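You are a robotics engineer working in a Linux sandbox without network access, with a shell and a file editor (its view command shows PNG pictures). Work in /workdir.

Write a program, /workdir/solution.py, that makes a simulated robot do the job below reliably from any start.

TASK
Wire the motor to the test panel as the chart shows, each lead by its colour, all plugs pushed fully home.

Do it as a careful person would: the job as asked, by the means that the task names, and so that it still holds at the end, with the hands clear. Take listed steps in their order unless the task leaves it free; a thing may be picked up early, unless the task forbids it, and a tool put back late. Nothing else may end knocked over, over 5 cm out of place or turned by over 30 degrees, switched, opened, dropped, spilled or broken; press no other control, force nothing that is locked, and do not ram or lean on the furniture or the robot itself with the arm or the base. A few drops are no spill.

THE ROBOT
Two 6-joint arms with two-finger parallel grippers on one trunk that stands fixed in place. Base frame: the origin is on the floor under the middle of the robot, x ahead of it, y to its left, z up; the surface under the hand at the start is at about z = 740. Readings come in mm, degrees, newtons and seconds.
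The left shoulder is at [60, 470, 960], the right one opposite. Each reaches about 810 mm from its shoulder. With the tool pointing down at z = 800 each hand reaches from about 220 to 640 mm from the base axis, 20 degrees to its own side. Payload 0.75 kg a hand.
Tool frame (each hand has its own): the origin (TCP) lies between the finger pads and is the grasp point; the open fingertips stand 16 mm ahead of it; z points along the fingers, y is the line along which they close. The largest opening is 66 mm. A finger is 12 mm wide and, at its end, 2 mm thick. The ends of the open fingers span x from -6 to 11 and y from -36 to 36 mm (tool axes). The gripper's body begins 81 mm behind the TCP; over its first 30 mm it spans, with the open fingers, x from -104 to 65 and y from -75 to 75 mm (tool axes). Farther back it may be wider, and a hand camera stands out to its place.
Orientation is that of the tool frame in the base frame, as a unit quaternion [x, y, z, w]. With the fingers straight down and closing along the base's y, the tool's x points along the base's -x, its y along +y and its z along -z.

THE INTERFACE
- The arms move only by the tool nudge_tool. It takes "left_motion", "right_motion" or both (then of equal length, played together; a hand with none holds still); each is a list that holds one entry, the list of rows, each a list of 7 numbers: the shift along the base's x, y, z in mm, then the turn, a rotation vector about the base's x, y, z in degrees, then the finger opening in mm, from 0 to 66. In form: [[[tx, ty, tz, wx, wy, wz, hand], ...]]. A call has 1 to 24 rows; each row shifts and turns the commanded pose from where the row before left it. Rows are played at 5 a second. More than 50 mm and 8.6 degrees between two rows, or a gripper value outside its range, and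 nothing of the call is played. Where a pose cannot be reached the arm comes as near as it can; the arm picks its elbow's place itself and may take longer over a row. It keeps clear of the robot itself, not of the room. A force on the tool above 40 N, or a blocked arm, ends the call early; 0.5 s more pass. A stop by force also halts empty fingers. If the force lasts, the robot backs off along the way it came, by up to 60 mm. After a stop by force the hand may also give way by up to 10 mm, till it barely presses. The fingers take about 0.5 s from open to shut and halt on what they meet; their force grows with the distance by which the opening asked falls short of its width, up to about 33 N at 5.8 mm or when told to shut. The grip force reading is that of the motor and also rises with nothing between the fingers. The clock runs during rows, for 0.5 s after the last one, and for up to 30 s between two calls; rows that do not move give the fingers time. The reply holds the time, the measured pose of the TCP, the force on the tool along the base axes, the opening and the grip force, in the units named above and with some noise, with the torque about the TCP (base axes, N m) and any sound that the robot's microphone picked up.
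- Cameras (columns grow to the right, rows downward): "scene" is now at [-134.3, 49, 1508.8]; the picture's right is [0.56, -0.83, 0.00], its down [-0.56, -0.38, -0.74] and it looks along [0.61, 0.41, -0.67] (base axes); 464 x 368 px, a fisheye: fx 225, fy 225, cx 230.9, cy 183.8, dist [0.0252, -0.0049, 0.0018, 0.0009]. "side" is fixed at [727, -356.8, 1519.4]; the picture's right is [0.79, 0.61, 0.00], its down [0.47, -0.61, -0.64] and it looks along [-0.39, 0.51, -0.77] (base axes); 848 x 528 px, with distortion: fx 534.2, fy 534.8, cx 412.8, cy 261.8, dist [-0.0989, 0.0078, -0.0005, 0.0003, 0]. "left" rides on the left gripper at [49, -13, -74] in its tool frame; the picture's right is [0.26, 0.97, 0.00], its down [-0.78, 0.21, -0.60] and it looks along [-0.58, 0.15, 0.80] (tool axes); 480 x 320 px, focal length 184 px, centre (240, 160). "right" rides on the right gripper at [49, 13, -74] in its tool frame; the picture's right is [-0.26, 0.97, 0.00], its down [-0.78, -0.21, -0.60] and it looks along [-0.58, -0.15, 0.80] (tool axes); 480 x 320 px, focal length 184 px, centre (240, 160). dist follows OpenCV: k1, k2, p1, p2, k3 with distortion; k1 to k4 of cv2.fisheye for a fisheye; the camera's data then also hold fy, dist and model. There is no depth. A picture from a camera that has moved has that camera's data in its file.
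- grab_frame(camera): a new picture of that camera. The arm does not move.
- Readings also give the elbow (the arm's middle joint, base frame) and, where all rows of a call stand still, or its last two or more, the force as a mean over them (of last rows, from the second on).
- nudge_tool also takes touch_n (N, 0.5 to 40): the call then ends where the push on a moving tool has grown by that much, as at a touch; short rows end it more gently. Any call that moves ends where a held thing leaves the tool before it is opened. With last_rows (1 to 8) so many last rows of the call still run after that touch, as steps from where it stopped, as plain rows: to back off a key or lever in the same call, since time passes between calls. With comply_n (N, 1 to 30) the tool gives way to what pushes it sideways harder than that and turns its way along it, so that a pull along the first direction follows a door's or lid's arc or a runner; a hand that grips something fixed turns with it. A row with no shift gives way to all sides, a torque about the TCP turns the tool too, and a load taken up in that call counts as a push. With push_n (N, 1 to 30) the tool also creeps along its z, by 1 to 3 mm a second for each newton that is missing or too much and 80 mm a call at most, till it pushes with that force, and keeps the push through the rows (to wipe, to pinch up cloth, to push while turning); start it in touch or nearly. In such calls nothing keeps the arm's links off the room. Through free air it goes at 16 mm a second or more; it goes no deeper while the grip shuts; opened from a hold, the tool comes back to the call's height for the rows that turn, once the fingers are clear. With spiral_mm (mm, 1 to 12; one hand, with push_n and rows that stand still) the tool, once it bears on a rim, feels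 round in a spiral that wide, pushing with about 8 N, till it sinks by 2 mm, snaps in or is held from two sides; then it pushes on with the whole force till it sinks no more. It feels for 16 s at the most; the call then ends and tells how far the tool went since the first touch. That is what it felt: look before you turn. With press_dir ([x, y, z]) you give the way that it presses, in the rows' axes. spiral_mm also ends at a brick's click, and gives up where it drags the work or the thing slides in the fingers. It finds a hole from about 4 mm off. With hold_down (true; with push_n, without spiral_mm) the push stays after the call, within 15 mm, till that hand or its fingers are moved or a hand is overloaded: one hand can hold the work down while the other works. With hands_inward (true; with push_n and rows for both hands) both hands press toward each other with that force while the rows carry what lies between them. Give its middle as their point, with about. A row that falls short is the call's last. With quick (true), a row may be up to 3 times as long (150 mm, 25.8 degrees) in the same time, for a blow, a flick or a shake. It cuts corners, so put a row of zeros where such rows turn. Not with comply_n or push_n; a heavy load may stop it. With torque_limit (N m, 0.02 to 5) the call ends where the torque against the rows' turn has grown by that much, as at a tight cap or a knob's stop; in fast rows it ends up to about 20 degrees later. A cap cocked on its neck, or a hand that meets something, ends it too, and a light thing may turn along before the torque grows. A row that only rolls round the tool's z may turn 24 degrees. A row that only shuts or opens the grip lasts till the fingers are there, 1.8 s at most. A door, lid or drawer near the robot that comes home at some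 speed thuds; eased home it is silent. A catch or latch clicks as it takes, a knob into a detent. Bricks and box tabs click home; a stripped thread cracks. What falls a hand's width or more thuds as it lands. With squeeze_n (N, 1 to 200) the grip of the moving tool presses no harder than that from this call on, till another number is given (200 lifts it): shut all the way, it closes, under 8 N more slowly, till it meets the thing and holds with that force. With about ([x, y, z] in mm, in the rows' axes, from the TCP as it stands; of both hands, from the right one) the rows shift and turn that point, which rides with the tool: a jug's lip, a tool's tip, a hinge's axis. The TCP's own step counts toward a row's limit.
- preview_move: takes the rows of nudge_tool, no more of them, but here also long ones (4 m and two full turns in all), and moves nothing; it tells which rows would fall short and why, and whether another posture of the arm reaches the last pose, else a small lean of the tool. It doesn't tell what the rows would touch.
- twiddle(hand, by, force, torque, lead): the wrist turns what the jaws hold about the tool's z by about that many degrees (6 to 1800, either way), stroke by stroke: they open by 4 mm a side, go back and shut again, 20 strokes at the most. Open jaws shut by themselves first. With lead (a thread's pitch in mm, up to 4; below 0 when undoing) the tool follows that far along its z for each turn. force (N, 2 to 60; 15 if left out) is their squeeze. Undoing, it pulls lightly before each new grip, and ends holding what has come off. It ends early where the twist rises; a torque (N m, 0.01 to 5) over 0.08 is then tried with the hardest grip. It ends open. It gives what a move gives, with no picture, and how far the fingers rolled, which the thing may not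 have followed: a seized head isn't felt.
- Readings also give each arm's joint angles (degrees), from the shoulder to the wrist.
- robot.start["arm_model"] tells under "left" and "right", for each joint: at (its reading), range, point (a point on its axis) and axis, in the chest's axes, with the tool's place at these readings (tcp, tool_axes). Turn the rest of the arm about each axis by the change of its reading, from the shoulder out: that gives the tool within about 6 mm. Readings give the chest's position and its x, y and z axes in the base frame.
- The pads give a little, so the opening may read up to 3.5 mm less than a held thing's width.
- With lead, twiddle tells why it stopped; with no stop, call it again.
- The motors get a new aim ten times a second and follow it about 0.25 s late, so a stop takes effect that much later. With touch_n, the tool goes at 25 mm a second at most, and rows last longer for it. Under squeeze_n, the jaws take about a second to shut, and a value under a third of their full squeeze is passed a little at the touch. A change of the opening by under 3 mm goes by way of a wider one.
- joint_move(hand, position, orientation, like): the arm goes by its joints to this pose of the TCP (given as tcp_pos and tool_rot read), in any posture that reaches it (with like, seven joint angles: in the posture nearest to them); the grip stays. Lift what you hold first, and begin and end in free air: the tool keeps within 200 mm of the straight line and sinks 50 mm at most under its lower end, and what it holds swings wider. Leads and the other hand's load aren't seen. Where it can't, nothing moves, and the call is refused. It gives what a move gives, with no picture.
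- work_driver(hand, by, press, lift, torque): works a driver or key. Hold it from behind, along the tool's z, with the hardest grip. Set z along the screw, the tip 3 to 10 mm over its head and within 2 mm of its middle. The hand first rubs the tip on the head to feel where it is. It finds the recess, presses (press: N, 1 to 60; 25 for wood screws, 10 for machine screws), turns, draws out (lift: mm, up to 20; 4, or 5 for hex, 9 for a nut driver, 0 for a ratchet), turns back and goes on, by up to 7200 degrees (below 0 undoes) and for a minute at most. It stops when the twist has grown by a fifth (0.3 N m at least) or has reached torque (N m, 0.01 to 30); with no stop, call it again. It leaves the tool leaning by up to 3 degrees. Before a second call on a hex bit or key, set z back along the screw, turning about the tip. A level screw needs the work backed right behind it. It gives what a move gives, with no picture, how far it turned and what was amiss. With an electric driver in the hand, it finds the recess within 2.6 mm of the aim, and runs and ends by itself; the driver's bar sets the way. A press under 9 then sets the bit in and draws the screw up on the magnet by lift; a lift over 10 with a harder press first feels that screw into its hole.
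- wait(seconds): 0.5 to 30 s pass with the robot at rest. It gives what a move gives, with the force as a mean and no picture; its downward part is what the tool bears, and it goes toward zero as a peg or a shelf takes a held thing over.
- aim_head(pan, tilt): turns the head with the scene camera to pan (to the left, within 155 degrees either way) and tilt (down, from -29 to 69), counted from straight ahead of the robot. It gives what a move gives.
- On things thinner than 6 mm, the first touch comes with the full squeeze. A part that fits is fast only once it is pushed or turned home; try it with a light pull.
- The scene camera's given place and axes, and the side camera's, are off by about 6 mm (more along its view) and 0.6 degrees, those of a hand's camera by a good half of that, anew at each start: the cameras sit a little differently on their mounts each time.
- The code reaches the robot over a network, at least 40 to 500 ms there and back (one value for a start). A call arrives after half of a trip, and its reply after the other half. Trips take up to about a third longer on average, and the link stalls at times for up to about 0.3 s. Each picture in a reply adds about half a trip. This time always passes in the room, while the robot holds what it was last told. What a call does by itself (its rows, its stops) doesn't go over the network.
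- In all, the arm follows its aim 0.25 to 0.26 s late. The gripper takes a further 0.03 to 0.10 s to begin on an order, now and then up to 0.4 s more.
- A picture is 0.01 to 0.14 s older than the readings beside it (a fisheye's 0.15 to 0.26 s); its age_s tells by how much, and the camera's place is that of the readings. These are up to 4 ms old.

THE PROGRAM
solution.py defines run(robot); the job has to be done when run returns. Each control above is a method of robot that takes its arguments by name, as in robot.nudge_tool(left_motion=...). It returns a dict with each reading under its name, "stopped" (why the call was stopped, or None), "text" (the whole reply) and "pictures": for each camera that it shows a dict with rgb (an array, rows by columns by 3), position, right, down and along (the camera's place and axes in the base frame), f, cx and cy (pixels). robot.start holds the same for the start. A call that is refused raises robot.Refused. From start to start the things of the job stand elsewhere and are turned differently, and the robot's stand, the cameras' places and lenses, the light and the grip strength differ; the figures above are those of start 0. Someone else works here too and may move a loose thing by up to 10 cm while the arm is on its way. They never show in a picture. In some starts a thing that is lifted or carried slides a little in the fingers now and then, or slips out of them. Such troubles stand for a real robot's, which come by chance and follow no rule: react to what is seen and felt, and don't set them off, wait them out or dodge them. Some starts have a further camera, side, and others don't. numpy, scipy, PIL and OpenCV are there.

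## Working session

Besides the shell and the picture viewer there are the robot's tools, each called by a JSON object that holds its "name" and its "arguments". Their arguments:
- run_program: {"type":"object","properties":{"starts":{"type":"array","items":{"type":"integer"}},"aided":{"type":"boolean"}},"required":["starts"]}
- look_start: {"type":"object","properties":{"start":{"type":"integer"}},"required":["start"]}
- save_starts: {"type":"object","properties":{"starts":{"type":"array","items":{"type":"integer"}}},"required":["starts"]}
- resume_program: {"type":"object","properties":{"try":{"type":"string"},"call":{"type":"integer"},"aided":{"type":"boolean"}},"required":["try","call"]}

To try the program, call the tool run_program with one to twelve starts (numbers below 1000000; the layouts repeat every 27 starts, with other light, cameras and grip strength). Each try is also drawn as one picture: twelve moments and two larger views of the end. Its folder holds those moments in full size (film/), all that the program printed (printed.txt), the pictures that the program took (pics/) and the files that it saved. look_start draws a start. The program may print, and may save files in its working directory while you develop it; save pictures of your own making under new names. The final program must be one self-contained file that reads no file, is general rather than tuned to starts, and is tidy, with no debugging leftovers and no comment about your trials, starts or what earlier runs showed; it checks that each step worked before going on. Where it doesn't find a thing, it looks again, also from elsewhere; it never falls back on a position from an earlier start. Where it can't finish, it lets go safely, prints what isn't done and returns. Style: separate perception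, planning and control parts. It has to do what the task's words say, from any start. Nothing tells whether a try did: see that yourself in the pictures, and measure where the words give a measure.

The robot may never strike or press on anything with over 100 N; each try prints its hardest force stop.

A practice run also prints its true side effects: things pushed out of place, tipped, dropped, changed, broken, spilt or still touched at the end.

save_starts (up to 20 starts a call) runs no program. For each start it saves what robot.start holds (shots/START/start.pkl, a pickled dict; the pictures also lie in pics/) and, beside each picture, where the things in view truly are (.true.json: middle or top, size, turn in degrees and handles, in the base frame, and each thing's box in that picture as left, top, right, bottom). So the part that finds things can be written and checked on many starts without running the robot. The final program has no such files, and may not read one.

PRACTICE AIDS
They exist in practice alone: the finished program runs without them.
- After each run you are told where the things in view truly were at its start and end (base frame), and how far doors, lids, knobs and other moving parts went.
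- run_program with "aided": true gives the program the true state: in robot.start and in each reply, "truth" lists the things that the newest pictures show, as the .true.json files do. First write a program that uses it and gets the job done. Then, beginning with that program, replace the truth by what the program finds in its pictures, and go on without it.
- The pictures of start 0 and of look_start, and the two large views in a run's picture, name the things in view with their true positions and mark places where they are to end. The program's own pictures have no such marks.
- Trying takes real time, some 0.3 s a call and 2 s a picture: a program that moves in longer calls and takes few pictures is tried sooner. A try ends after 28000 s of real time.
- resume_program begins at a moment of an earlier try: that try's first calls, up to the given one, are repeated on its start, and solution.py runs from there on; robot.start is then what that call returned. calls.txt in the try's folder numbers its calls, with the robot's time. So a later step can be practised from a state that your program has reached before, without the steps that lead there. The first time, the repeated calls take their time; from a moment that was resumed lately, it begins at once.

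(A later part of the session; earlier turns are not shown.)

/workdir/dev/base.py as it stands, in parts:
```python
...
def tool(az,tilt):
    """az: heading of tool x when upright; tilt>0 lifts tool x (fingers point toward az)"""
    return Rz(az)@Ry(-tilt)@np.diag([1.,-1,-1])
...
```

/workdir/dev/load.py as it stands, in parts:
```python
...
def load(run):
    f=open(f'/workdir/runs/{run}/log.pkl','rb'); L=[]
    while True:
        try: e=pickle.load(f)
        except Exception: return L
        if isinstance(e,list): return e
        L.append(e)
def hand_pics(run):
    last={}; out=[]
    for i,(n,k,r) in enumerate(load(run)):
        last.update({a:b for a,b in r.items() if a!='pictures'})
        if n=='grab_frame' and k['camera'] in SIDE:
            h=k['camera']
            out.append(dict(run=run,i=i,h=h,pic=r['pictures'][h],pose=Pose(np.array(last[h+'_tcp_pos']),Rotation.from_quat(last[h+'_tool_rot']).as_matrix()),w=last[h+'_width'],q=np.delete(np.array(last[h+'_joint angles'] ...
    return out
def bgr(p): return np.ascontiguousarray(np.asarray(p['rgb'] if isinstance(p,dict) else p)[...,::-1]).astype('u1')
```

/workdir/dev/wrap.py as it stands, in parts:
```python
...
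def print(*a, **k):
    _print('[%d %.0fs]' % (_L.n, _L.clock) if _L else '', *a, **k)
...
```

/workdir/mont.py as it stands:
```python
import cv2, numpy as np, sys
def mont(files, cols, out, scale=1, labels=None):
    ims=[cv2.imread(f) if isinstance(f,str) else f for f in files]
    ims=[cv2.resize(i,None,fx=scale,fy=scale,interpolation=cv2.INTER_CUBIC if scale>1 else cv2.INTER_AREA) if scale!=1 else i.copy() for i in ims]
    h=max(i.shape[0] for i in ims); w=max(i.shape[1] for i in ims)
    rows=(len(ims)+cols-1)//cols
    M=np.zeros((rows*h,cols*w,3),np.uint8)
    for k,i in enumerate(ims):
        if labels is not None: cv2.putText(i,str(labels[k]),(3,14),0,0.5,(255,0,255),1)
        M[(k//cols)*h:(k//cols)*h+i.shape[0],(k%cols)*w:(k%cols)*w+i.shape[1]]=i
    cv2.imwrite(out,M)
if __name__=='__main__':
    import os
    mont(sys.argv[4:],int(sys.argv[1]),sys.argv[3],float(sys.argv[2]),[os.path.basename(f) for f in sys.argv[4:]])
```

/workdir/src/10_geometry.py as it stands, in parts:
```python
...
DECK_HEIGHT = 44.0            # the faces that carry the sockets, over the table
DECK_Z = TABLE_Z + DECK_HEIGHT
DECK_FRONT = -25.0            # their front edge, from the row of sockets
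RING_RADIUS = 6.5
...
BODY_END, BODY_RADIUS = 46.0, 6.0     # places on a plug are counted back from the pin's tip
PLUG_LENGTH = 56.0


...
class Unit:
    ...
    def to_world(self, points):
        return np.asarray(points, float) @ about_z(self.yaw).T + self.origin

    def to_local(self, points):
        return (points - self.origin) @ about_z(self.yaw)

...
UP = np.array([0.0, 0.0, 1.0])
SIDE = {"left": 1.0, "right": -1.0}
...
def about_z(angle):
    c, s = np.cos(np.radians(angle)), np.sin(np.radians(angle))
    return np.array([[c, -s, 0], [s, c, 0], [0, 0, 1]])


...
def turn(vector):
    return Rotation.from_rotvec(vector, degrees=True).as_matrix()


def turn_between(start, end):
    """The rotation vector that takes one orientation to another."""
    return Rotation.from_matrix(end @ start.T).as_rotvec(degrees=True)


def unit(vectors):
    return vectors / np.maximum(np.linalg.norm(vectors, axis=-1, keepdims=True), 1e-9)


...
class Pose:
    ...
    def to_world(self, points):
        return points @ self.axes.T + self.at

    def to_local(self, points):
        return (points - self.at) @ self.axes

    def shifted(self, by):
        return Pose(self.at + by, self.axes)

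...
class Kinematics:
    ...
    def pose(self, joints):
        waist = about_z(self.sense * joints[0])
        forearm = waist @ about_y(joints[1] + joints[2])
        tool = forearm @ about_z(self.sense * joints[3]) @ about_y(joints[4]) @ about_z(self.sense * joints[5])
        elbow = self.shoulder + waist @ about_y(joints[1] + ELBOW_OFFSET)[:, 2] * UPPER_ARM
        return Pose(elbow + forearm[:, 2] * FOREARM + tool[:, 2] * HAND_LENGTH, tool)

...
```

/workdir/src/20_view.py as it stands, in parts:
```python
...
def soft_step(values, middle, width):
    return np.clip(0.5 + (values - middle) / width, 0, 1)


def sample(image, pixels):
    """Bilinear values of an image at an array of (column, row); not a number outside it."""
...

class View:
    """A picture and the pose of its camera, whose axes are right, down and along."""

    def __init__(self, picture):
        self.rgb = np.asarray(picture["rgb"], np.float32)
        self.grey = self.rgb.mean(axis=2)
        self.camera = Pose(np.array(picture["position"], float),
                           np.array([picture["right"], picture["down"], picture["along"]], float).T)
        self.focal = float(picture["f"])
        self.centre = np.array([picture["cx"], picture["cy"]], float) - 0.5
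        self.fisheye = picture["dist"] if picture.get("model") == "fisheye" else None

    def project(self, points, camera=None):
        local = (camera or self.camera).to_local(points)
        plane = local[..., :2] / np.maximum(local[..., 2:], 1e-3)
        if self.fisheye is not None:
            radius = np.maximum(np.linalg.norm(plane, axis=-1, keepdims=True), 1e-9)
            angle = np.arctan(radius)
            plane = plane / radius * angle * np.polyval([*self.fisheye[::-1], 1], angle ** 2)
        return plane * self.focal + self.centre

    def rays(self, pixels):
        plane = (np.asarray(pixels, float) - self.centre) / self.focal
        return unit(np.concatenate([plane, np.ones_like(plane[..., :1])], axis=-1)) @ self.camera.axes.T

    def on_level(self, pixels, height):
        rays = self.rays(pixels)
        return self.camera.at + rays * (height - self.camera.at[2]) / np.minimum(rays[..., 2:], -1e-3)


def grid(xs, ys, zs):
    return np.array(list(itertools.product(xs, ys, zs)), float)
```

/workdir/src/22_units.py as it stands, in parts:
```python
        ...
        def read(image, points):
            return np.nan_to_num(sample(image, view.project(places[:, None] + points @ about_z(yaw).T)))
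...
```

View /workdir/tmp/a.png

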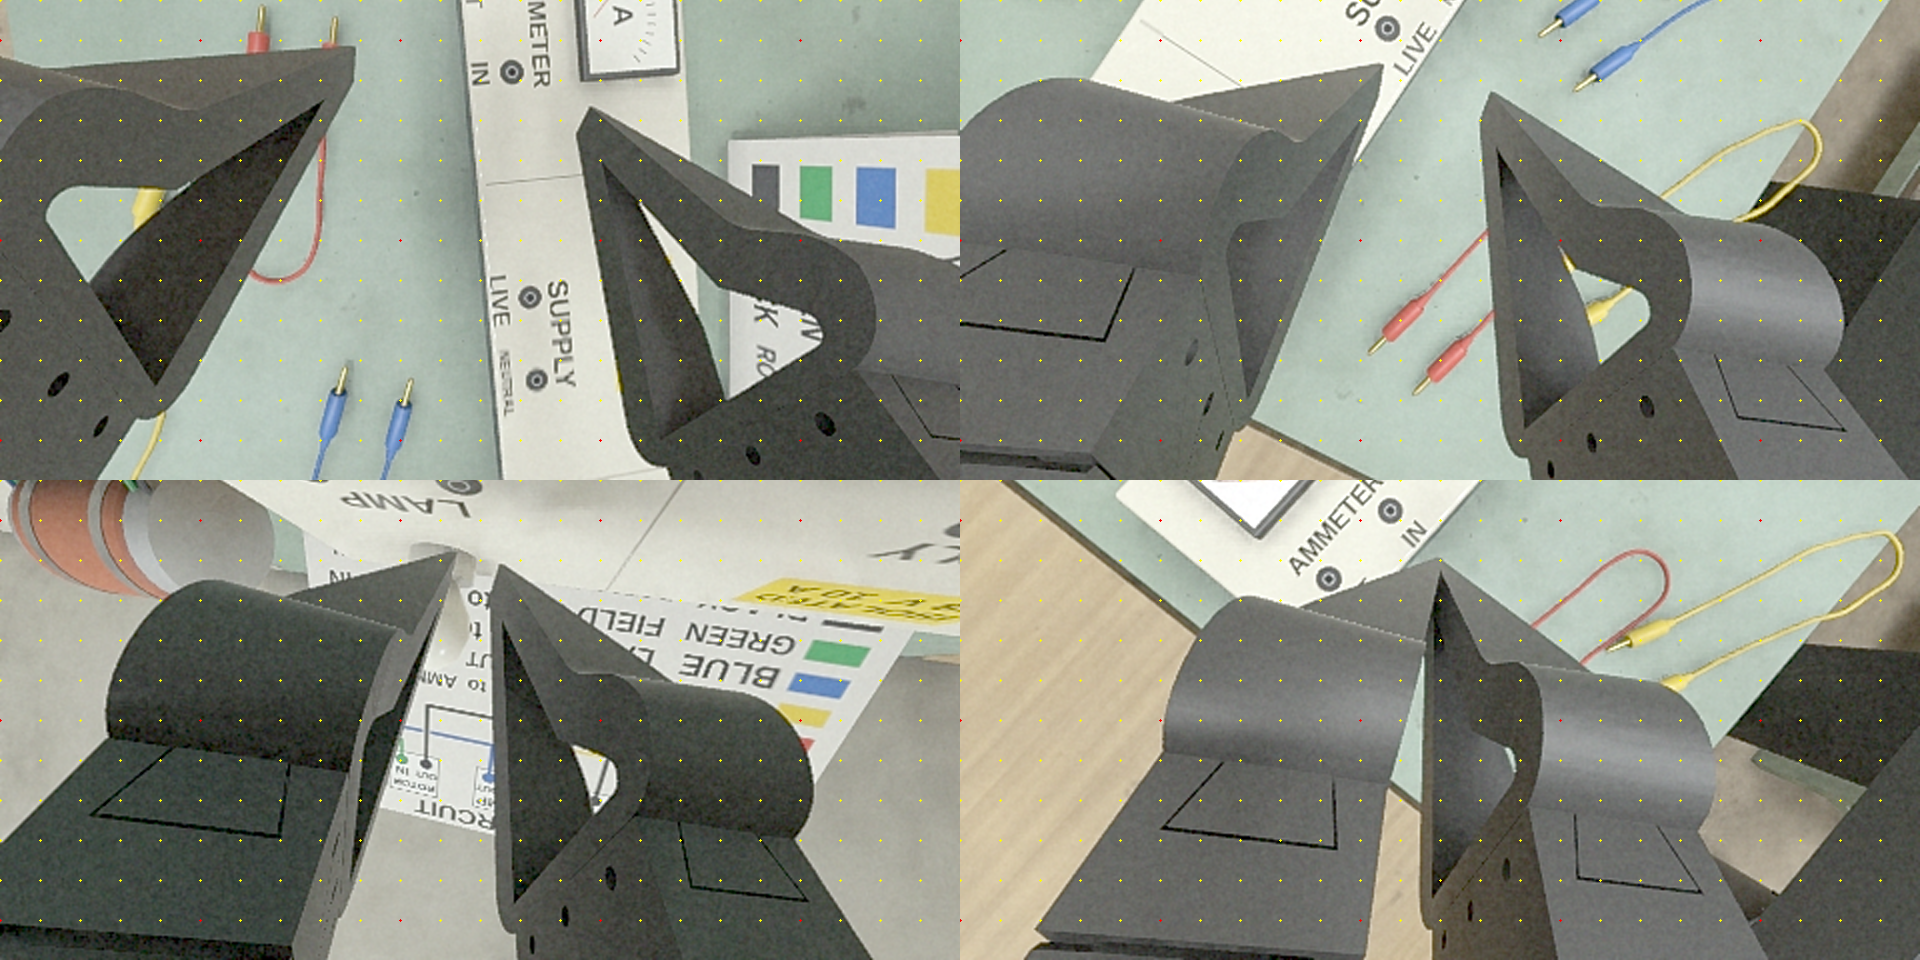

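```bash
cd /workdir; cat > dev/t3.py <<'E'
exec(open('/workdir/dev/load.py').read())
from scipy.optimize import least_squares
M={}
for h in SIDE:
    A=[];Rr=[]
    for s in range(1,7):
        a=[];r=[]
        for p in hand_pics(f'010_start{s}'):
            if p['h']==h:
                v=View(p['pic']); a.append(p['pose'].to_local(v.camera.at)); r.append(p['pose'].axes.T@v.camera.axes)
        print(h,s,np.mean(a,0),np.std(a,0),Rotation.from_matrix(r).mean().as_rotvec(degrees=True)); A+=a;Rr+=r
    M[h]=Pose(np.mean(A,0),Rotation.from_matrix(Rr).mean().as_matrix())
print(M['left'].axes.round(4).tolist())
obs={'A':[(-1,65.8,177.5,103.5),(1,65.8,295,133.5),(-1,29.9,211.5,112.5),(1,29.9,266,126.5),(-1,12,228,115.5),(1,12,250,122)],
'B':[(-1,65.8,177,119),(1,65.8,288.5,146),(1,29.9,260.5,137.5)],
'C':[(-1,65.8,86,281),(1,65.8,314,300),(-1,29.9,149,286),(1,29.9,271.5,299),(1,12,249,297.5)],
'H0':[(1,65.8,357.5,192.5),(1,29.9,313.5,182.5),(1,12,276.5,176),(1,0,264,171)],
'Ht':[(1,65.8,425,205),(1,29.9,357,196),(1,12,317,190),(1,0,286,185)],
'H1':[(1,65.8,430,266),(1,29.9,358,253.5),(1,12,320,247.5),(1,0,286.5,243.5)],
'H1o':[(1,29.9,434,265),(1,12,398.5,259),(1,0,369,254),(-1,12,55,209),(-1,0,102,216)]}
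for k,o in obs.items():
    o=np.array(o)
    f=lambda X:(v.project(np.c_[X[0]+0*o[:,0],o[:,0]*(o[:,1]/2+X[1]),X[2]+0*o[:,0]],M['left'])-o[:,2:]+.25).ravel()
    g=lambda X:np.r_[f(X),X[1]*(0.3 if k!='H1o' else 0)]
    r=least_squares(g,[0,0,0]); print(k,r.x,np.abs(f(r.x)).max())
E
python3 dev/t3.py
```

```text
left 1 [ 48.58 -13.07 -74.07] [0.36 0.28 0.24] [-31.09 -23.91  72.43]
left 2 [ 48.41 -12.93 -74.08] [0.41 0.38 0.38] [-31.07 -24.01  72.42]
left 3 [ 48.62 -13.   -74.09] [0.52 0.4  0.28] [-31.08 -23.95  72.44]
left 4 [ 48.47 -12.89 -74.14] [0.5  0.53 0.22] [-31.08 -23.98  72.5 ]
left 5 [ 48.6  -12.9  -74.14] [0.3  0.4  0.28] [-31.13 -23.96  72.46]
left 6 [ 48.48 -12.86 -74.27] [0.23 0.18 0.32] [-31.22 -23.96  72.45]
right 1 [ 48.49  13.11 -73.88] [0.33 0.35 0.24] [-25.63 -33.27 100.77]
right 2 [ 48.67  12.8  -74.21] [0.28 0.39 0.31] [-25.65 -33.37 100.77]
right 3 [ 48.5   12.89 -73.87] [0.35 0.31 0.39] [-25.67 -33.29 100.74]
right 4 [ 48.55  12.68 -74.11] [0.57 0.44 0.42] [-25.64 -33.34 100.82]
right 5 [ 48.34  12.8  -73.78] [0.36 0.44 0.27] [-25.67 -33.32 100.72]
right 6 [ 48.21  12.74 -74.14] [0.28 0.24 0.31] [-25.74 -33.26 100.82]
[[0.2558, -0.7762, -0.5763], [0.9667, 0.2055, 0.1524], [0.0002, -0.5961, 0.8029]]
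A [ 2.79  2.68 31.19] 4.769208752581278
B [-9.65  4.76 36.67] 3.3509691413153178
C [-38.98  11.35 -46.56] 10.846241228214751
H0 [ 16.11   2.54 -32.73] 4.9928226382622825
Ht [ 26.79   2.63 -47.92] 5.077429122643906
H1 [ 18.88   4.29 -55.9 ] 2.6481617726345803
H1o [ 12.81  31.85 -52.04] 9.968789551750092
```

```bash
cd /workdir; cat > dev/t3.py <<'E'
exec(open('/workdir/dev/load.py').read())
from scipy.optimize import least_squares
p=hand_pics('010_start4')[0]; v=View(p['pic']); print(p['pic']['right'].tolist())
M=Pose(np.array([48.5,-12.9,-74.05]),np.array([[0.2558, -0.7762, -0.5763], [0.9667, 0.2055, 0.1524], [0.0002, -0.5961, 0.8029]]))
obs={'A':[(-1,65.8,177.5,103.5),(1,65.8,295,133.5),(-1,29.9,211.5,112.5),(1,29.9,266,126.5),(-1,12,228,115.5),(1,12,250,122)],
'B':[(-1,65.8,177,119),(1,65.8,288.5,146),(1,29.9,260.5,137.5)],
'C':[(-1,65.8,86,281),(1,65.8,314,300),(-1,29.9,149,286),(1,29.9,271.5,299),(1,12,249,297.5)],
'H0':[(1,65.8,357.5,192.5),(1,29.9,313.5,182.5),(1,12,276.5,176),(1,0,264,171)],
'Ht':[(1,65.8,425,205),(1,29.9,357,196),(1,12,317,190),(1,0,286,185)],
'H1':[(1,65.8,430,266),(1,29.9,358,253.5),(1,12,320,247.5),(1,0,286.5,243.5)],
'H1o':[(1,29.9,434,265),(1,12,398.5,259),(1,0,369,254),(-1,12,55,209),(-1,0,102,216)]}
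def f(X,o,dy): o=np.array(o); return (v.project(np.c_[X[0]+0*o[:,0],o[:,0]*(o[:,1]/2+X[1])-dy,X[2]+0*o[:,0]],M)-o[:,2:]+.25).ravel()
def g(z): return np.concatenate([np.r_[f(z[1+3*i:4+3*i],o,z[0]),z[2+3*i]*(k!='H1o')*.3] for i,(k,o) in enumerate(obs.items())])
z=least_squares(g,np.zeros(22)).x; print(z[0])
for i,(k,o) in enumerate(obs.items()): print(k,z[1+3*i:4+3*i],f(z[1+3*i:4+3*i],o,z[0]))
E
python3 dev/t3.py
```

```text
[-0.083, 0.9966, 0.0043]
3.005774743339419
A [ 8.66 -0.14 17.6 ] [-1.56  0.09  0.21 -0.43 -0.41 -0.23 -1.11 -0.93 -0.13  0.92 -0.85 -0.32]
B [ 1.05 -0.99 16.27] [-0.92 -0.31  0.25 -0.84 -1.31  0.72]
C [-26.04   6.56 -50.4 ] [ 1.14 -0.54  1.62  2.52 -1.87  0.25 -0.61 -0.8  -1.81 -1.59]
H0 [ 16.14   5.54 -32.7 ] [ 1.74 -0.41 -5.   -0.86  4.82  0.04 -1.67  1.13]
Ht [ 26.79   5.65 -47.86] [ 0.36  5.09 -1.95 -0.08 -0.91 -1.93  2.31 -2.53]
H1 [ 18.88   7.3  -55.83] [ 0.88 -1.34 -0.07  0.45 -2.68  0.5   1.79  0.24]
H1o [ 19.65  24.73 -56.18] [-0.61 -0.51 -0.84  0.22  3.2   1.47  2.6   0.14 -1.43 -0.53]
```

```bash
cd /workdir; cat > src/21_edges.py <<'E'


@dataclass
class Edges:
    """Points on the outlines of a model, with the way each outline runs and the side that is the brighter."""
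    points: np.ndarray
    along: np.ndarray
    bright: np.ndarray

    def __add__(self, other):
        return Edges(*(np.concatenate(pair) for pair in zip(vars(self).values(), vars(other).values())))

    def __getitem__(self, chosen):
        return Edges(self.points[chosen], self.along[chosen], self.bright[chosen])

    def placed(self, pose):
        return Edges(pose.to_world(self.points), self.along @ pose.axes.T, self.bright @ pose.axes.T)


def straight_edge(start, end, bright, spacing):
    start, end = np.array(start, float), np.array(end, float)
    count = max(2, round(np.linalg.norm(end - start) / spacing))
    points = start + (end - start) * ((np.arange(count) + 0.5) / count)[:, None]
    return Edges(points, np.tile(unit(end - start), (count, 1)), np.tile(np.array(bright, float), (count, 1)))


def round_edge(centre, radius, count):
    out = np.array([about_z(angle)[:, 0] for angle in np.arange(count) * 360 / count])
    return Edges(centre + out * radius, np.cross(UP, out), out)


def find_edges(image, pixels, normals, reach):
    """Where along each normal, within reach, the image brightens most steeply: (offset, steepness)."""
    steps = np.arange(-reach - 1.5, reach + 1.51, 0.5)
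    profile = sample(image, pixels[:, None] + normals[:, None] * steps[:, None])
    rise = np.nan_to_num(profile[:, 4:] - profile[:, :-4])
    peaks = (rise[:, 1:-1] >= rise[:, :-2]) & (rise[:, 1:-1] > rise[:, 2:])
    best = (peaks * rise[:, 1:-1] * (1 - 0.4 * (steps[3:-3] / reach) ** 2)).argmax(axis=1)
    rows = np.arange(len(best))
    before, top, after = (rise[rows, best + k] for k in range(3))
    offsets = steps[3:-3][best] + np.clip(0.25 * (after - before) / (2 * top - before - after + 1e-6), -0.25, 0.25)
    return offsets, top * peaks[rows, best] / (np.nan_to_num(profile[rows, best + 5]) + 20)


def align_camera(view, image, edges, prior, spread, reaches, start=None):
    """Moves a camera until the model's edges fall on those of the image.

    spread is the covariance of the prior's shift and turn.  Gives the camera, and for each edge point
    how well it agrees, from 0 to 1.
    """
    camera, stiffness = start or prior, np.linalg.inv(spread)
    agreement = np.zeros(len(edges.points))
    for reach in reaches:
        pixels = view.project(edges.points, camera)
        normals = unit(view.project(edges.points + 0.1 * edges.along, camera) - pixels)[:, ::-1] * [1, -1]
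        towards = view.project(edges.points + 0.1 * edges.bright, camera) - pixels
        normals *= np.sign(np.sum(normals * towards, axis=1, keepdims=True))
        offsets, steepness = find_edges(image, pixels, normals, reach)
        local = camera.to_local(edges.points)
        depth = np.maximum(local[:, 2:], 1.0)
        slope = np.hstack([normals, -np.sum(normals * local[:, :2], axis=1, keepdims=True) / depth])
        slope = slope * view.focal / depth @ camera.axes.T
        jacobian = np.hstack([-slope, np.radians(np.cross(slope, edges.points - camera.at))])
        strayed = np.concatenate([camera.at - prior.at, turn_between(prior.axes, camera.axes)])
        change, clear = np.zeros(6), soft_step(steepness, 0.08, 0.08)
        for tolerance in (reach, reach / 2, reach / 3):
            agreement = clear / (1 + ((offsets - jacobian @ change) / tolerance) ** 2) ** 2
            weighted = jacobian.T * agreement / (0.4 * reach) ** 2
            change = np.linalg.solve(weighted @ jacobian + stiffness, weighted @ offsets - stiffness @ strayed)
        camera = Pose(camera.at + change[:3], turn(change[3:]) @ camera.axes)
    return camera, agreement
E
cat > dev/t4.py <<'E'
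exec(open('/workdir/dev/load.py').read())
from scipy.optimize import least_squares
def nominal(h):
    s=SIDE[h]; al=unit(np.array([-0.5763,0.1524*s,0.8029])); r=unit(np.cross(al,UP)); return Pose(np.array([48.5,-12.9*s,-74.05]),np.array([r,np.cross(al,r),al]).T)
print(nominal('right').axes)
G=[]
for s in range(27):
    st=pickle.load(open(f'shots/{s}/start.pkl','rb'))
    for h in SIDE:
        P=[p for p in hand_pics(f'010_start{s}') if p['h']==h] if 1<=s<=6 else []
        P.append(dict(pic=st['pictures'][h],w=st[h+'_width']))
        V=[]
        for w in (66,30,12):
            Q=[p for p in P if abs(p['w']-w)<1]
            if Q: V.append(dict(w=np.mean([p['w'] for p in Q]),im=np.mean([p['pic']['rgb'].mean(2) for p in Q],0).astype('f4')))
        G.append(dict(s=s,h=h,V=V,x=np.zeros(6)))
v=View(st['pictures']['left'])
g=np.array([7.5,0.5,16, 17,20,-25,  0,0,16, -26,5,-50, 26.5,-47.])
def lines(g,w):
    L=[]
    for s in(1,-1):
        f=lambda p:np.array([p[0],s*(w/2+p[1]),p[2]])
        L+= [(f(g[0:3]),f(g[3:6]),[1,s,1],np.linspace(.06,.7,14)),(f(g[6:9]),f(g[9:12]),[0,-s,0],np.linspace(.06,.94,20)),(f([g[12],9,g[13]]),f([g[12],20,g[13]]),[1,0,1],np.linspace(0,1,6))]
    return L
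def model(g,w):
    E=None
    for a,b,br,t in lines(g,w):
        e=Edges(a+(b-a)*t[:,None],np.tile(unit(b-a),(len(t),1)),np.tile(br,(len(t),1))*1.); E=e if E is None else E+e
    return E
def cam(q,x): n=nominal(q['h']); return Pose(n.at+x[:3],turn(x[3:])@n.axes)
sg=np.array([3,3,3,.3,.3,.3])
for it in range(4):
    for q in G:
        n=nominal(q['h']); V=q['V'][0]; E=model(g,V['w'])
        R=[align_camera(v,V['im'],E,n,np.diag(sg**2),(16,10,6,4,4) if it==0 else (12,8,4,2,2),n.shifted(d)) for d in grid([-3,0,3],[-3,0,3],[0])]
        c,a=max(R,key=lambda r:r[1].sum()); q['x']=np.r_[c.at-n.at,turn_between(n.axes,c.axes)]; q['a']=a.mean()
        for V in q['V']:
            E=model(g,V['w']); u=v.project(E.points,c); N=unit(v.project(E.points+.1*E.along,c)-u)[:,::-1]*[1,-1]
            N*=np.sign(((v.project(E.points+.1*E.bright,c)-u)*N).sum(1,keepdims=True))
            o,st=find_edges(V['im'],u,N,(10,6,3,2)[it]); V['m']=(u+N*o[:,None],N*(st>.15)[:,None])
    # alternate with Schur complement GN
    for k in range(6):
        H=np.eye(14)/20**2; H[2,2]+=0; b=np.zeros(14); keep=[]
        for q in G:
            def res(g,x): return np.concatenate([((v.project(model(g,V['w']).points,cam(q,x))-V['m'][0])*V['m'][1]).sum(1) for V in q['V']])
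            r=res(g,q['x']); Jg=np.array([(res(g+d,q['x'])-r)/.01 for d in np.eye(14)*.01]).T; Jx=np.array([(res(g,q['x']+d)-r)/.01 for d in np.eye(6)*.01]).T
            W=1/(1+(r/(2,1,.5,.5)[it])**2)/.5**2
            A=np.linalg.inv((Jx.T*W)@Jx+np.diag(1/sg**2)); B=(Jg.T*W)@Jx; bx=-(Jx.T*W)@r-q['x']/sg**2
            H+=(Jg.T*W)@Jg-B@A@B.T; b+=-(Jg.T*W)@r-B@A@bx; keep.append((A,B,bx)); q['r']=np.median(np.abs(r[r!=0]))
        for i in(2,5,8,11): H[i,i]+=1e6
        d=np.linalg.solve(H,b); g=g+d
        for q,(A,B,bx) in zip(G,keep): q['x']=q['x']+A@(bx-B.T@d)
        if np.abs(d).max()<.1: break
    print(g)
X=np.array([q['x'] for q in G]); print(X.mean(0),X.std(0),np.abs(X).max(0))
for q in G[:14]: print(q['s'],q['h'],q['x'],'%.2f %.2f'%(q['a'],q['r']))
print(np.sort([q['a'] for q in G]))
ims=[]
for q in G[8:10]:
  for V in q['V']:
    im=cv2.cvtColor(V['im'].astype('u1'),cv2.COLOR_GRAY2BGR)
    for u in v.project(model(g,V['w']).points,cam(q,q['x'])): cv2.circle(im,tuple(np.round(u).astype(int)),1,(0,0,255),-1)
    ims.append(im)
mont(ims,3,'tmp/a.png')
E
time python3 dev/t4.py
```

```text
[[-0.26 -0.78 -0.58]
 [ 0.97 -0.21 -0.15]
 [ 0.   -0.6   0.8 ]]
[  8.4    2.32  16.    16.61  20.27 -25.    -0.99  -0.15  16.   -25.42   6.72 -50.    24.49 -42.4 ]
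[  8.36   2.05  16.    16.61  20.04 -25.    -1.16  -0.02  16.   -25.3    6.7  -50.    23.29 -41.17]
[  8.4    2.03  16.    16.64  20.03 -25.    -1.28   0.03  16.   -25.27   6.68 -50.    22.42 -40.  ]
[  8.39   2.05  16.    16.65  20.03 -25.    -1.29   0.04  16.   -25.27   6.68 -50.    22.1  -39.52]
[ 0.   -0.44  0.02 -0.01  0.   -0.01] [3.   2.   3.37 0.19 0.18 0.26] [7.35 4.82 7.32 0.53 0.45 0.79]
0 left [-2.61 -0.15  1.81 -0.04 -0.13 -0.11] 0.76 0.10
0 right [ 2.41 -0.91  0.    0.28  0.16  0.11] 0.74 0.11
1 left [ 2.89  2.89  0.59 -0.46  0.09  0.25] 0.79 0.10
1 right [ 1.61  2.96 -1.54 -0.05 -0.06  0.  ] 0.77 0.16
2 left [ 4.09 -2.05 -2.46 -0.11  0.03  0.11] 0.81 0.10
2 right [-0.42 -1.84 -0.12  0.07 -0.03  0.09] 0.82 0.10
3 left [-5.83 -3.93  2.26 -0.13 -0.23 -0.62] 0.79 0.12
3 right [ 0.71  0.89  3.13 -0.04 -0.12  0.04] 0.82 0.10
4 left [ 1.42  2.52 -3.88  0.1  -0.36 -0.14] 0.83 0.12
4 right [ 0.64 -0.75  1.2   0.03 -0.04 -0.  ] 0.82 0.13
5 left [ 0.56 -0.43 -5.45 -0.2   0.   -0.32] 0.81 0.17
5 right [-2.2  -3.8   7.32 -0.   -0.07  0.  ] 0.81 0.11
6 left [ 1.57 -1.29 -4.95 -0.04 -0.4  -0.07] 0.78 0.14
6 right [-3.49 -0.42  2.33 -0.09 -0.12  0.21] 0.76 0.15
[0.68 0.7  0.7  0.7  0.71 0.72 0.73 0.73 0.73 0.73 0.73 0.73 0.73 0.74 0.74 0.74 0.74 0.74 0.74 0.75 0.75 0.75 0.75 0.75 0.75 0.76 0.76 0.76 0.76 0.76 0.76 0.76 0.77 0.77 0.77 0.77 0.77 0.77 0.78
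 0.78 0.78 0.79 0.79 0.79 0.79 0.8  0.81 0.81 0.81 0.81 0.82 0.82 0.82 0.83]
real	0m15.636s
user	0m15.441s
sys	0m0.246s
```

View /workdir/tmp/a.png

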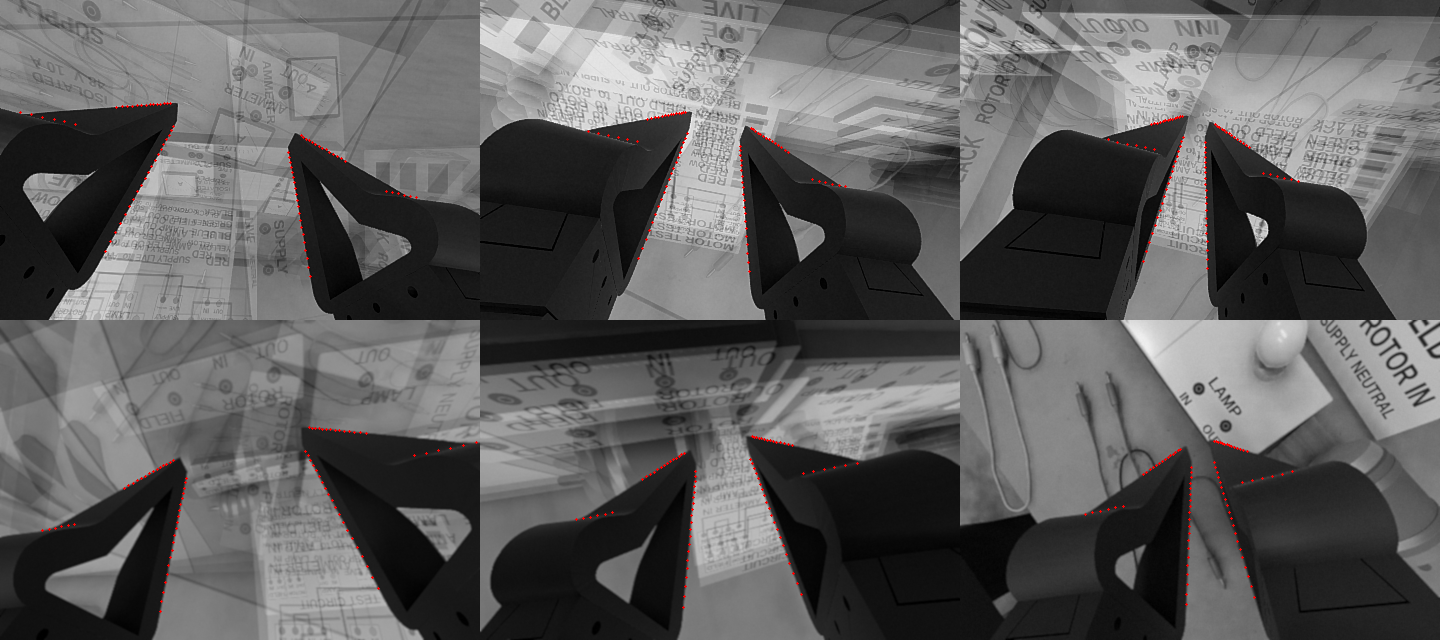

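```bash
cd /workdir; git init -q 2>/dev/null; cat > src/22_hand.py <<'E'


# ======================================================================================
# Perception: the hand's own fingers
# ======================================================================================

# A finger in tool axes, y counted outward from its pad.
FINGER_BACK = (8.4, 2.05, 16.0), (16.65, 20.0, -25.0)
FINGER_EDGE = (-1.3, 0.0, 16.0), (-25.3, 6.7, -50.0)
FINGER_BLADE = [(8.4, 0, 16), (8.4, 2, 16), (-1.3, 0, 16), (19.7, 26.6, -40), (19.7, 5, -40), (-26, 6.7, -52)]
FINGER_ROOT = [(x, y, z) for x, z in ((16, -32), (23, -39), (27.5, -46), (27, -52), (20, -70), (-26, -52), (-24, -70))
               for y in (5.5, 27)]
MOUNT_SPREAD = np.diag(np.square([3.5, 3.5, 3.5, 0.3, 0.3, 0.3]))


def on_finger(points, side, width):
    return (np.array(points, float) + [0, width / 2, 0]) * [1, side, 1]


def nominal_mount(hand):
    """The hand's camera in tool axes."""
    along = unit(np.array([-0.5763, 0.1524 * SIDE[hand], 0.8029]))
    right = unit(np.cross(along, UP))
    return Pose(np.array([48.5, -12.9 * SIDE[hand], -74.05]), np.array([right, np.cross(along, right), along]).T)


def fit_mount(hand, views):
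    """Where the camera truly sits on the hand, from the outline of the fingers in views of one opening."""
    image, width = np.mean([view.grey for view in views], axis=0), np.mean([view.width for view in views])
    outlines = [straight_edge(*on_finger(line, side, width), bright, 3.0)[1:last]
                for side in (1, -1)
                for line, bright, last in ((FINGER_BACK, (1, side, 1), 11), (FINGER_EDGE, (0, -side, 0), 22))]
    edges, nominal = sum(outlines[1:], outlines[0]), nominal_mount(hand)
    fits = [align_camera(views[0], image, edges, nominal, MOUNT_SPREAD, (12, 8, 4, 2, 1.5, 1.5), nominal.shifted(by))
            for by in grid([-4, 0, 4], [-3, 0, 3], [-3, 3])]
    return max(fits, key=lambda fit: fit[1].sum())[0]


class HandView(View):
    """A view from a hand, whose camera is put where the tool's pose and the mount say."""

    def __init__(self, picture, tool, mount, width):
        super().__init__(picture)
        self.tool, self.width = tool, width
        self.remount(mount)

    def remount(self, mount):
        self.mount, self.camera = mount, self.tool.carry(mount)
        self.fingers = np.zeros(self.grey.shape, np.uint8)
        for part, side in itertools.product((FINGER_BLADE, FINGER_ROOT), (1, -1)):
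            fill_hull(self.fingers, self.project(on_finger(part, side, self.width), mount))
        self.fingers = cv2.dilate(self.fingers, np.ones((3, 3), np.uint8)) > 0

    def masked(self, image):
        return np.where(self.fingers, np.nan, image).astype(np.float32)
E
mv src/22_units.py src/24_units.py
python3 - <<'E'
p='/workdir/src/10_geometry.py'; s=open(p).read()
s=s.replace('''    def shifted(self, by):''','''    def carry(self, local):
        return Pose(self.to_world(local.at), self.axes @ local.axes)

    def inverse(self):
        return Pose(-self.at @ self.axes, self.axes.T)

    def shifted(self, by):''')
a=s.index('@dataclass\nclass Unit'); b=s.index('# ====',a)
s=s[:a]+s[b:]
s=s.replace('PLUG_LENGTH = 56.0\n','PLUG_LENGTH = 56.0\n')
s+='''

@dataclass
class Unit:
    """The panel or the motor.  Its frame lies amid its sockets, x to the rear, y along the row."""
    name: str
    length: float
    depth: float
    sockets: dict             # name: y
    parts: list               # boxes that stand on or behind the deck: (lowest, highest corner)
    pose: Pose = None

    def socket(self, name):
        return self.pose.to_world(np.array([0.0, self.sockets[name], 0.0]))

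    @property
    def deck(self):
        return (DECK_FRONT, -self.length / 2, -DECK_HEIGHT), (DECK_FRONT + self.depth, self.length / 2, 0)


def make_panel():
    sockets = {"AMMETER OUT": 206, "AMMETER IN": 156, "SUPPLY LIVE": 25, "SUPPLY NEUTRAL": -25,
               "LAMP IN": -150, "LAMP OUT": -200}
    meter, lamp = ((40, 146, 0), (96, 216, 12)), ((50, -197, 0), (94, -153, 66))
    return Unit("panel", 490, 129, sockets, [meter, lamp])


def make_motor():
    sockets = {"ROTOR OUT": 69, "ROTOR IN": 25, "FIELD OUT": -25, "FIELD IN": -69}
    board, drum = ((-25, -95, -44), (115, 95, -32)), ((34, -90, -32), (112, 58, 46))
    return Unit("motor", 190, 50, sockets, [board, drum])
'''
open(p,'w').write(s)
p='/workdir/src/20_view.py'; s=open(p).read()
s=s.replace('''class View:''','''def fill_hull(mask, pixels):
    cv2.fillConvexPoly(mask, cv2.convexHull(np.clip(pixels * 4, -2e4, 2e4).astype(np.int32)), 1, shift=2)


class View:''')
open(p,'w').write(s)
E
cat > src/24_units.py <<'E'


# ======================================================================================
# Perception: the panel and the motor
# ======================================================================================

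def search_unit(view, thing):
    """Finds a unit in a wide view by its pale deck, dark front and coloured part: (score, pose)."""
    red, green, blue = np.log(view.rgb + 8).transpose(2, 0, 1)
    level = np.log(view.grey + 8)
    if thing.name == "panel":
        tint, mark = soft_step((red + green) / 2 - blue, 0.7, 0.5), grid([58, 82], [-30, 0, 30], [0])
    else:
        tint, mark = soft_step(red - green, 0.5, 0.4), grid([52, 70], [-15, 0, 15], [40])
    half = thing.length / 2
    front, rear, high, low = (grid([DECK_FRONT + x], np.linspace(8 - half, half - 8, 12), [z])
                              for x, z in ((9, 0), (thing.depth - 12, 0), (0, -10), (0, -24)))
    inner, outer = (grid([-12, 12], [step - half, half - step], [0]) for step in (7, -7))

    def score(places, yaw):
        def read(points, image=level):
            return np.nan_to_num(sample(image, view.project(places[:, None] + points @ about_z(yaw).T)))

        def contrast(pale, dark, least):
            return soft_step(read(pale) - read(dark), least, 2 * least).mean(axis=1)
        return (contrast(front, high, 0.7) + contrast(rear, high, 0.7) + contrast(front, low, 0.7)
                + contrast(inner, outer, 0.2) + 2 * read(mark, tint).mean(axis=1)) / 6

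    def best(places, yaws):
        scores = np.array([score(places, yaw) for yaw in yaws])
        i, j = np.unravel_index(scores.argmax(), scores.shape)
        return scores[i, j], places[j], yaws[i]

    places = grid(np.arange(300, 800, 8), np.arange(-600, 600, 8), [DECK_Z])
    near_tint = cv2.dilate(tint, np.ones((15, 15), np.uint8))
    places = places[sample(near_tint, view.project(places + mark.mean(axis=0))) > 0.5]
    if not len(places):
        return 0.0, None
    _, place, yaw = best(places, np.arange(-42, 43, 3 if thing.name == "panel" else 6))
    found, place, yaw = best(place + grid(np.arange(-8, 9, 2), np.arange(-10, 11, 2), [0]), yaw + np.arange(-5, 5.1, 0.5))
    return found, Pose(place, about_z(yaw))


def unit_edges(thing, eye, free):
    """The outlines of a unit that can show from an eye point: the deck's, and the rings of the free sockets."""
    (front, right, floor), (rear, left, _) = thing.deck
    edges = (straight_edge((front, left, 0), (front, right, 0), (1, 0, 0), 5)
             + straight_edge((rear, left, 0), (rear, right, 0), (-1, 0, 0), 12)
             + straight_edge((front, left, 0), (rear, left, 0), (0, -1, 0), 6)
             + straight_edge((front, right, 0), (rear, right, 0), (0, 1, 0), 6))
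    if thing.pose.to_local(eye)[0] < front - 25:
        edges += straight_edge((front, left, floor), (front, right, floor), (-1, 0, 0), 12)
    rings = [round_edge(np.array([0.0, y, 0.0]), RING_RADIUS, 20) for name, y in thing.sockets.items() if name in free]
    return sum(rings, edges).placed(thing.pose), len(edges.points)


def ring_candidates(view, thing):
    """Places on the deck's level, near the row of sockets, that look like a dark ring on a pale face."""
    xs, ys = np.arange(-45.0, 46), np.arange(-thing.length / 2 - 25, thing.length / 2 + 26)
    places = thing.pose.to_world(grid(xs, ys, [0])).reshape(len(xs), len(ys), 3)
    flat = sample(view.masked(np.log(view.rgb[..., 0] + 20)), view.project(places))
    radius = np.hypot(*np.mgrid[-11:12, -11:12])
    dark, pale = (radius > 3.5) & (radius < 5.8), (radius > 7.5) & (radius < 10.5)
    seen = cv2.filter2D(np.isfinite(flat).astype(np.float32), -1, dark / dark.sum()) > 0.99
    flat = np.nan_to_num(flat, nan=5.0)
    inside, outside = (cv2.filter2D(flat, -1, part / part.sum()) for part in (dark, pale))
    uneven = cv2.filter2D(flat ** 2, -1, dark / dark.sum()) - inside ** 2
    score = seen * (outside - inside) / (np.sqrt(np.maximum(uneven, 0)) + 0.15)
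    rows, columns = np.nonzero((score >= cv2.dilate(score, np.ones((13, 13)))) & (score > 0.7))
    return places[rows, columns][np.argsort(-score[rows, columns])[:6]]


@dataclass
class UnitFit:
    camera: Pose              # where the camera truly is, if the unit stands where it is thought to
    rings: dict               # socket: how much of its ring shows, from 0 to 1
    support: float            # the number of edge points that agree


def fit_unit(view, thing, free, shift=10.0, twist=2.5):
    """Lines the model of a unit up with a hand's view of it."""
    edges, straight = unit_edges(thing, view.camera.at, free)
    image, names = view.masked(view.rgb[..., 0]), [name for name in thing.sockets if name in free]
    spread = np.diag(np.square([shift, shift, 0.7 * shift, twist, twist, twist]))
    starts = [np.zeros(3)]
    for place, name in itertools.product(ring_candidates(view, thing), names):
        by = thing.socket(name) - place
        if np.linalg.norm(by) < 4 * shift and min(np.linalg.norm(by - other) for other in starts) > 2:
            starts.append(by)

    def merit(fit):
        strayed = np.concatenate([fit[0].at - view.camera.at, turn_between(view.camera.axes, fit[0].axes)])
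        return fit[1].sum() + fit[1][straight:].sum() - strayed @ np.linalg.solve(spread, strayed)

    camera, agreement = max((align_camera(view, image, edges, view.camera, spread, reaches, view.camera.shifted(by))
                             for by in starts for reaches in ((12, 8, 5, 3, 2, 1.5, 1.5), (5, 5, 5, 3, 3, 2, 1.5, 1.5))),
                            key=merit)
    return UnitFit(camera, dict(zip(names, agreement[straight:].reshape(-1, 20).mean(axis=1))), agreement.sum())
E
cat > dev/t5.py <<'E'
exec(open('/workdir/dev/load.py').read())
OUT={}
for s in range(1,7):
    run=f'010_start{s}'; L=load(run); sv=View(L[4][2]['pictures']['scene']); U=[make_panel(),make_motor()]
    for u in U: sc,u.pose=search_unit(sv,u)
    P=hand_pics(run); free=set(U[0].sockets)|set(U[1].sockets)
    for p in P: p['v']=HandView(p['pic'],p['pose'],nominal_mount(p['h']),p['w'])
    for h in SIDE:
        m=fit_mount(h,[p['v'] for p in P if p['h']==h and p['w']>60][:3])
        for p in P:
            if p['h']==h: p['v'].remount(m)
    ims=[];t=time.time()
    for p in P:
        v=p['v']; im=bgr(p['pic'])
        F=[fit_unit(v,u,free) for u in U]; p['F']=F
        for u,f in zip(U,F):
            if f.support>40:
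                E,_=unit_edges(u,v.camera.at,free)
                for x in v.project(E.points,f.camera):
                    if 0<=x[0]<479 and 0<=x[1]<319: cv2.circle(im,tuple(np.round(x).astype(int)),1,(255,0,255),-1)
        ims.append(im); p['lab']=f"{p['i']} {F[0].support:.0f} {F[1].support:.0f}"
    print(s,(time.time()-t)/len(P))
    mont(ims,6,f'tmp/u{s}.png',0.66,[p['lab'] for p in P])
    OUT[s]=(U,[dict(h=p['h'],i=p['i'],q=p['q'],F=p['F'],mount=p['v'].mount) for p in P])
pickle.dump(OUT,open('tmp/fits.pkl','wb'))
E
time python3 dev/t5.py
```

```text
1 0.1904810070991516
2 0.18814544842160982
3 0.1869076371192932
4 0.1896786336545591
5 0.1744666757254765
6 0.18491635499177156
real	0m36.335s
user	0m35.825s
sys	0m0.379s
```

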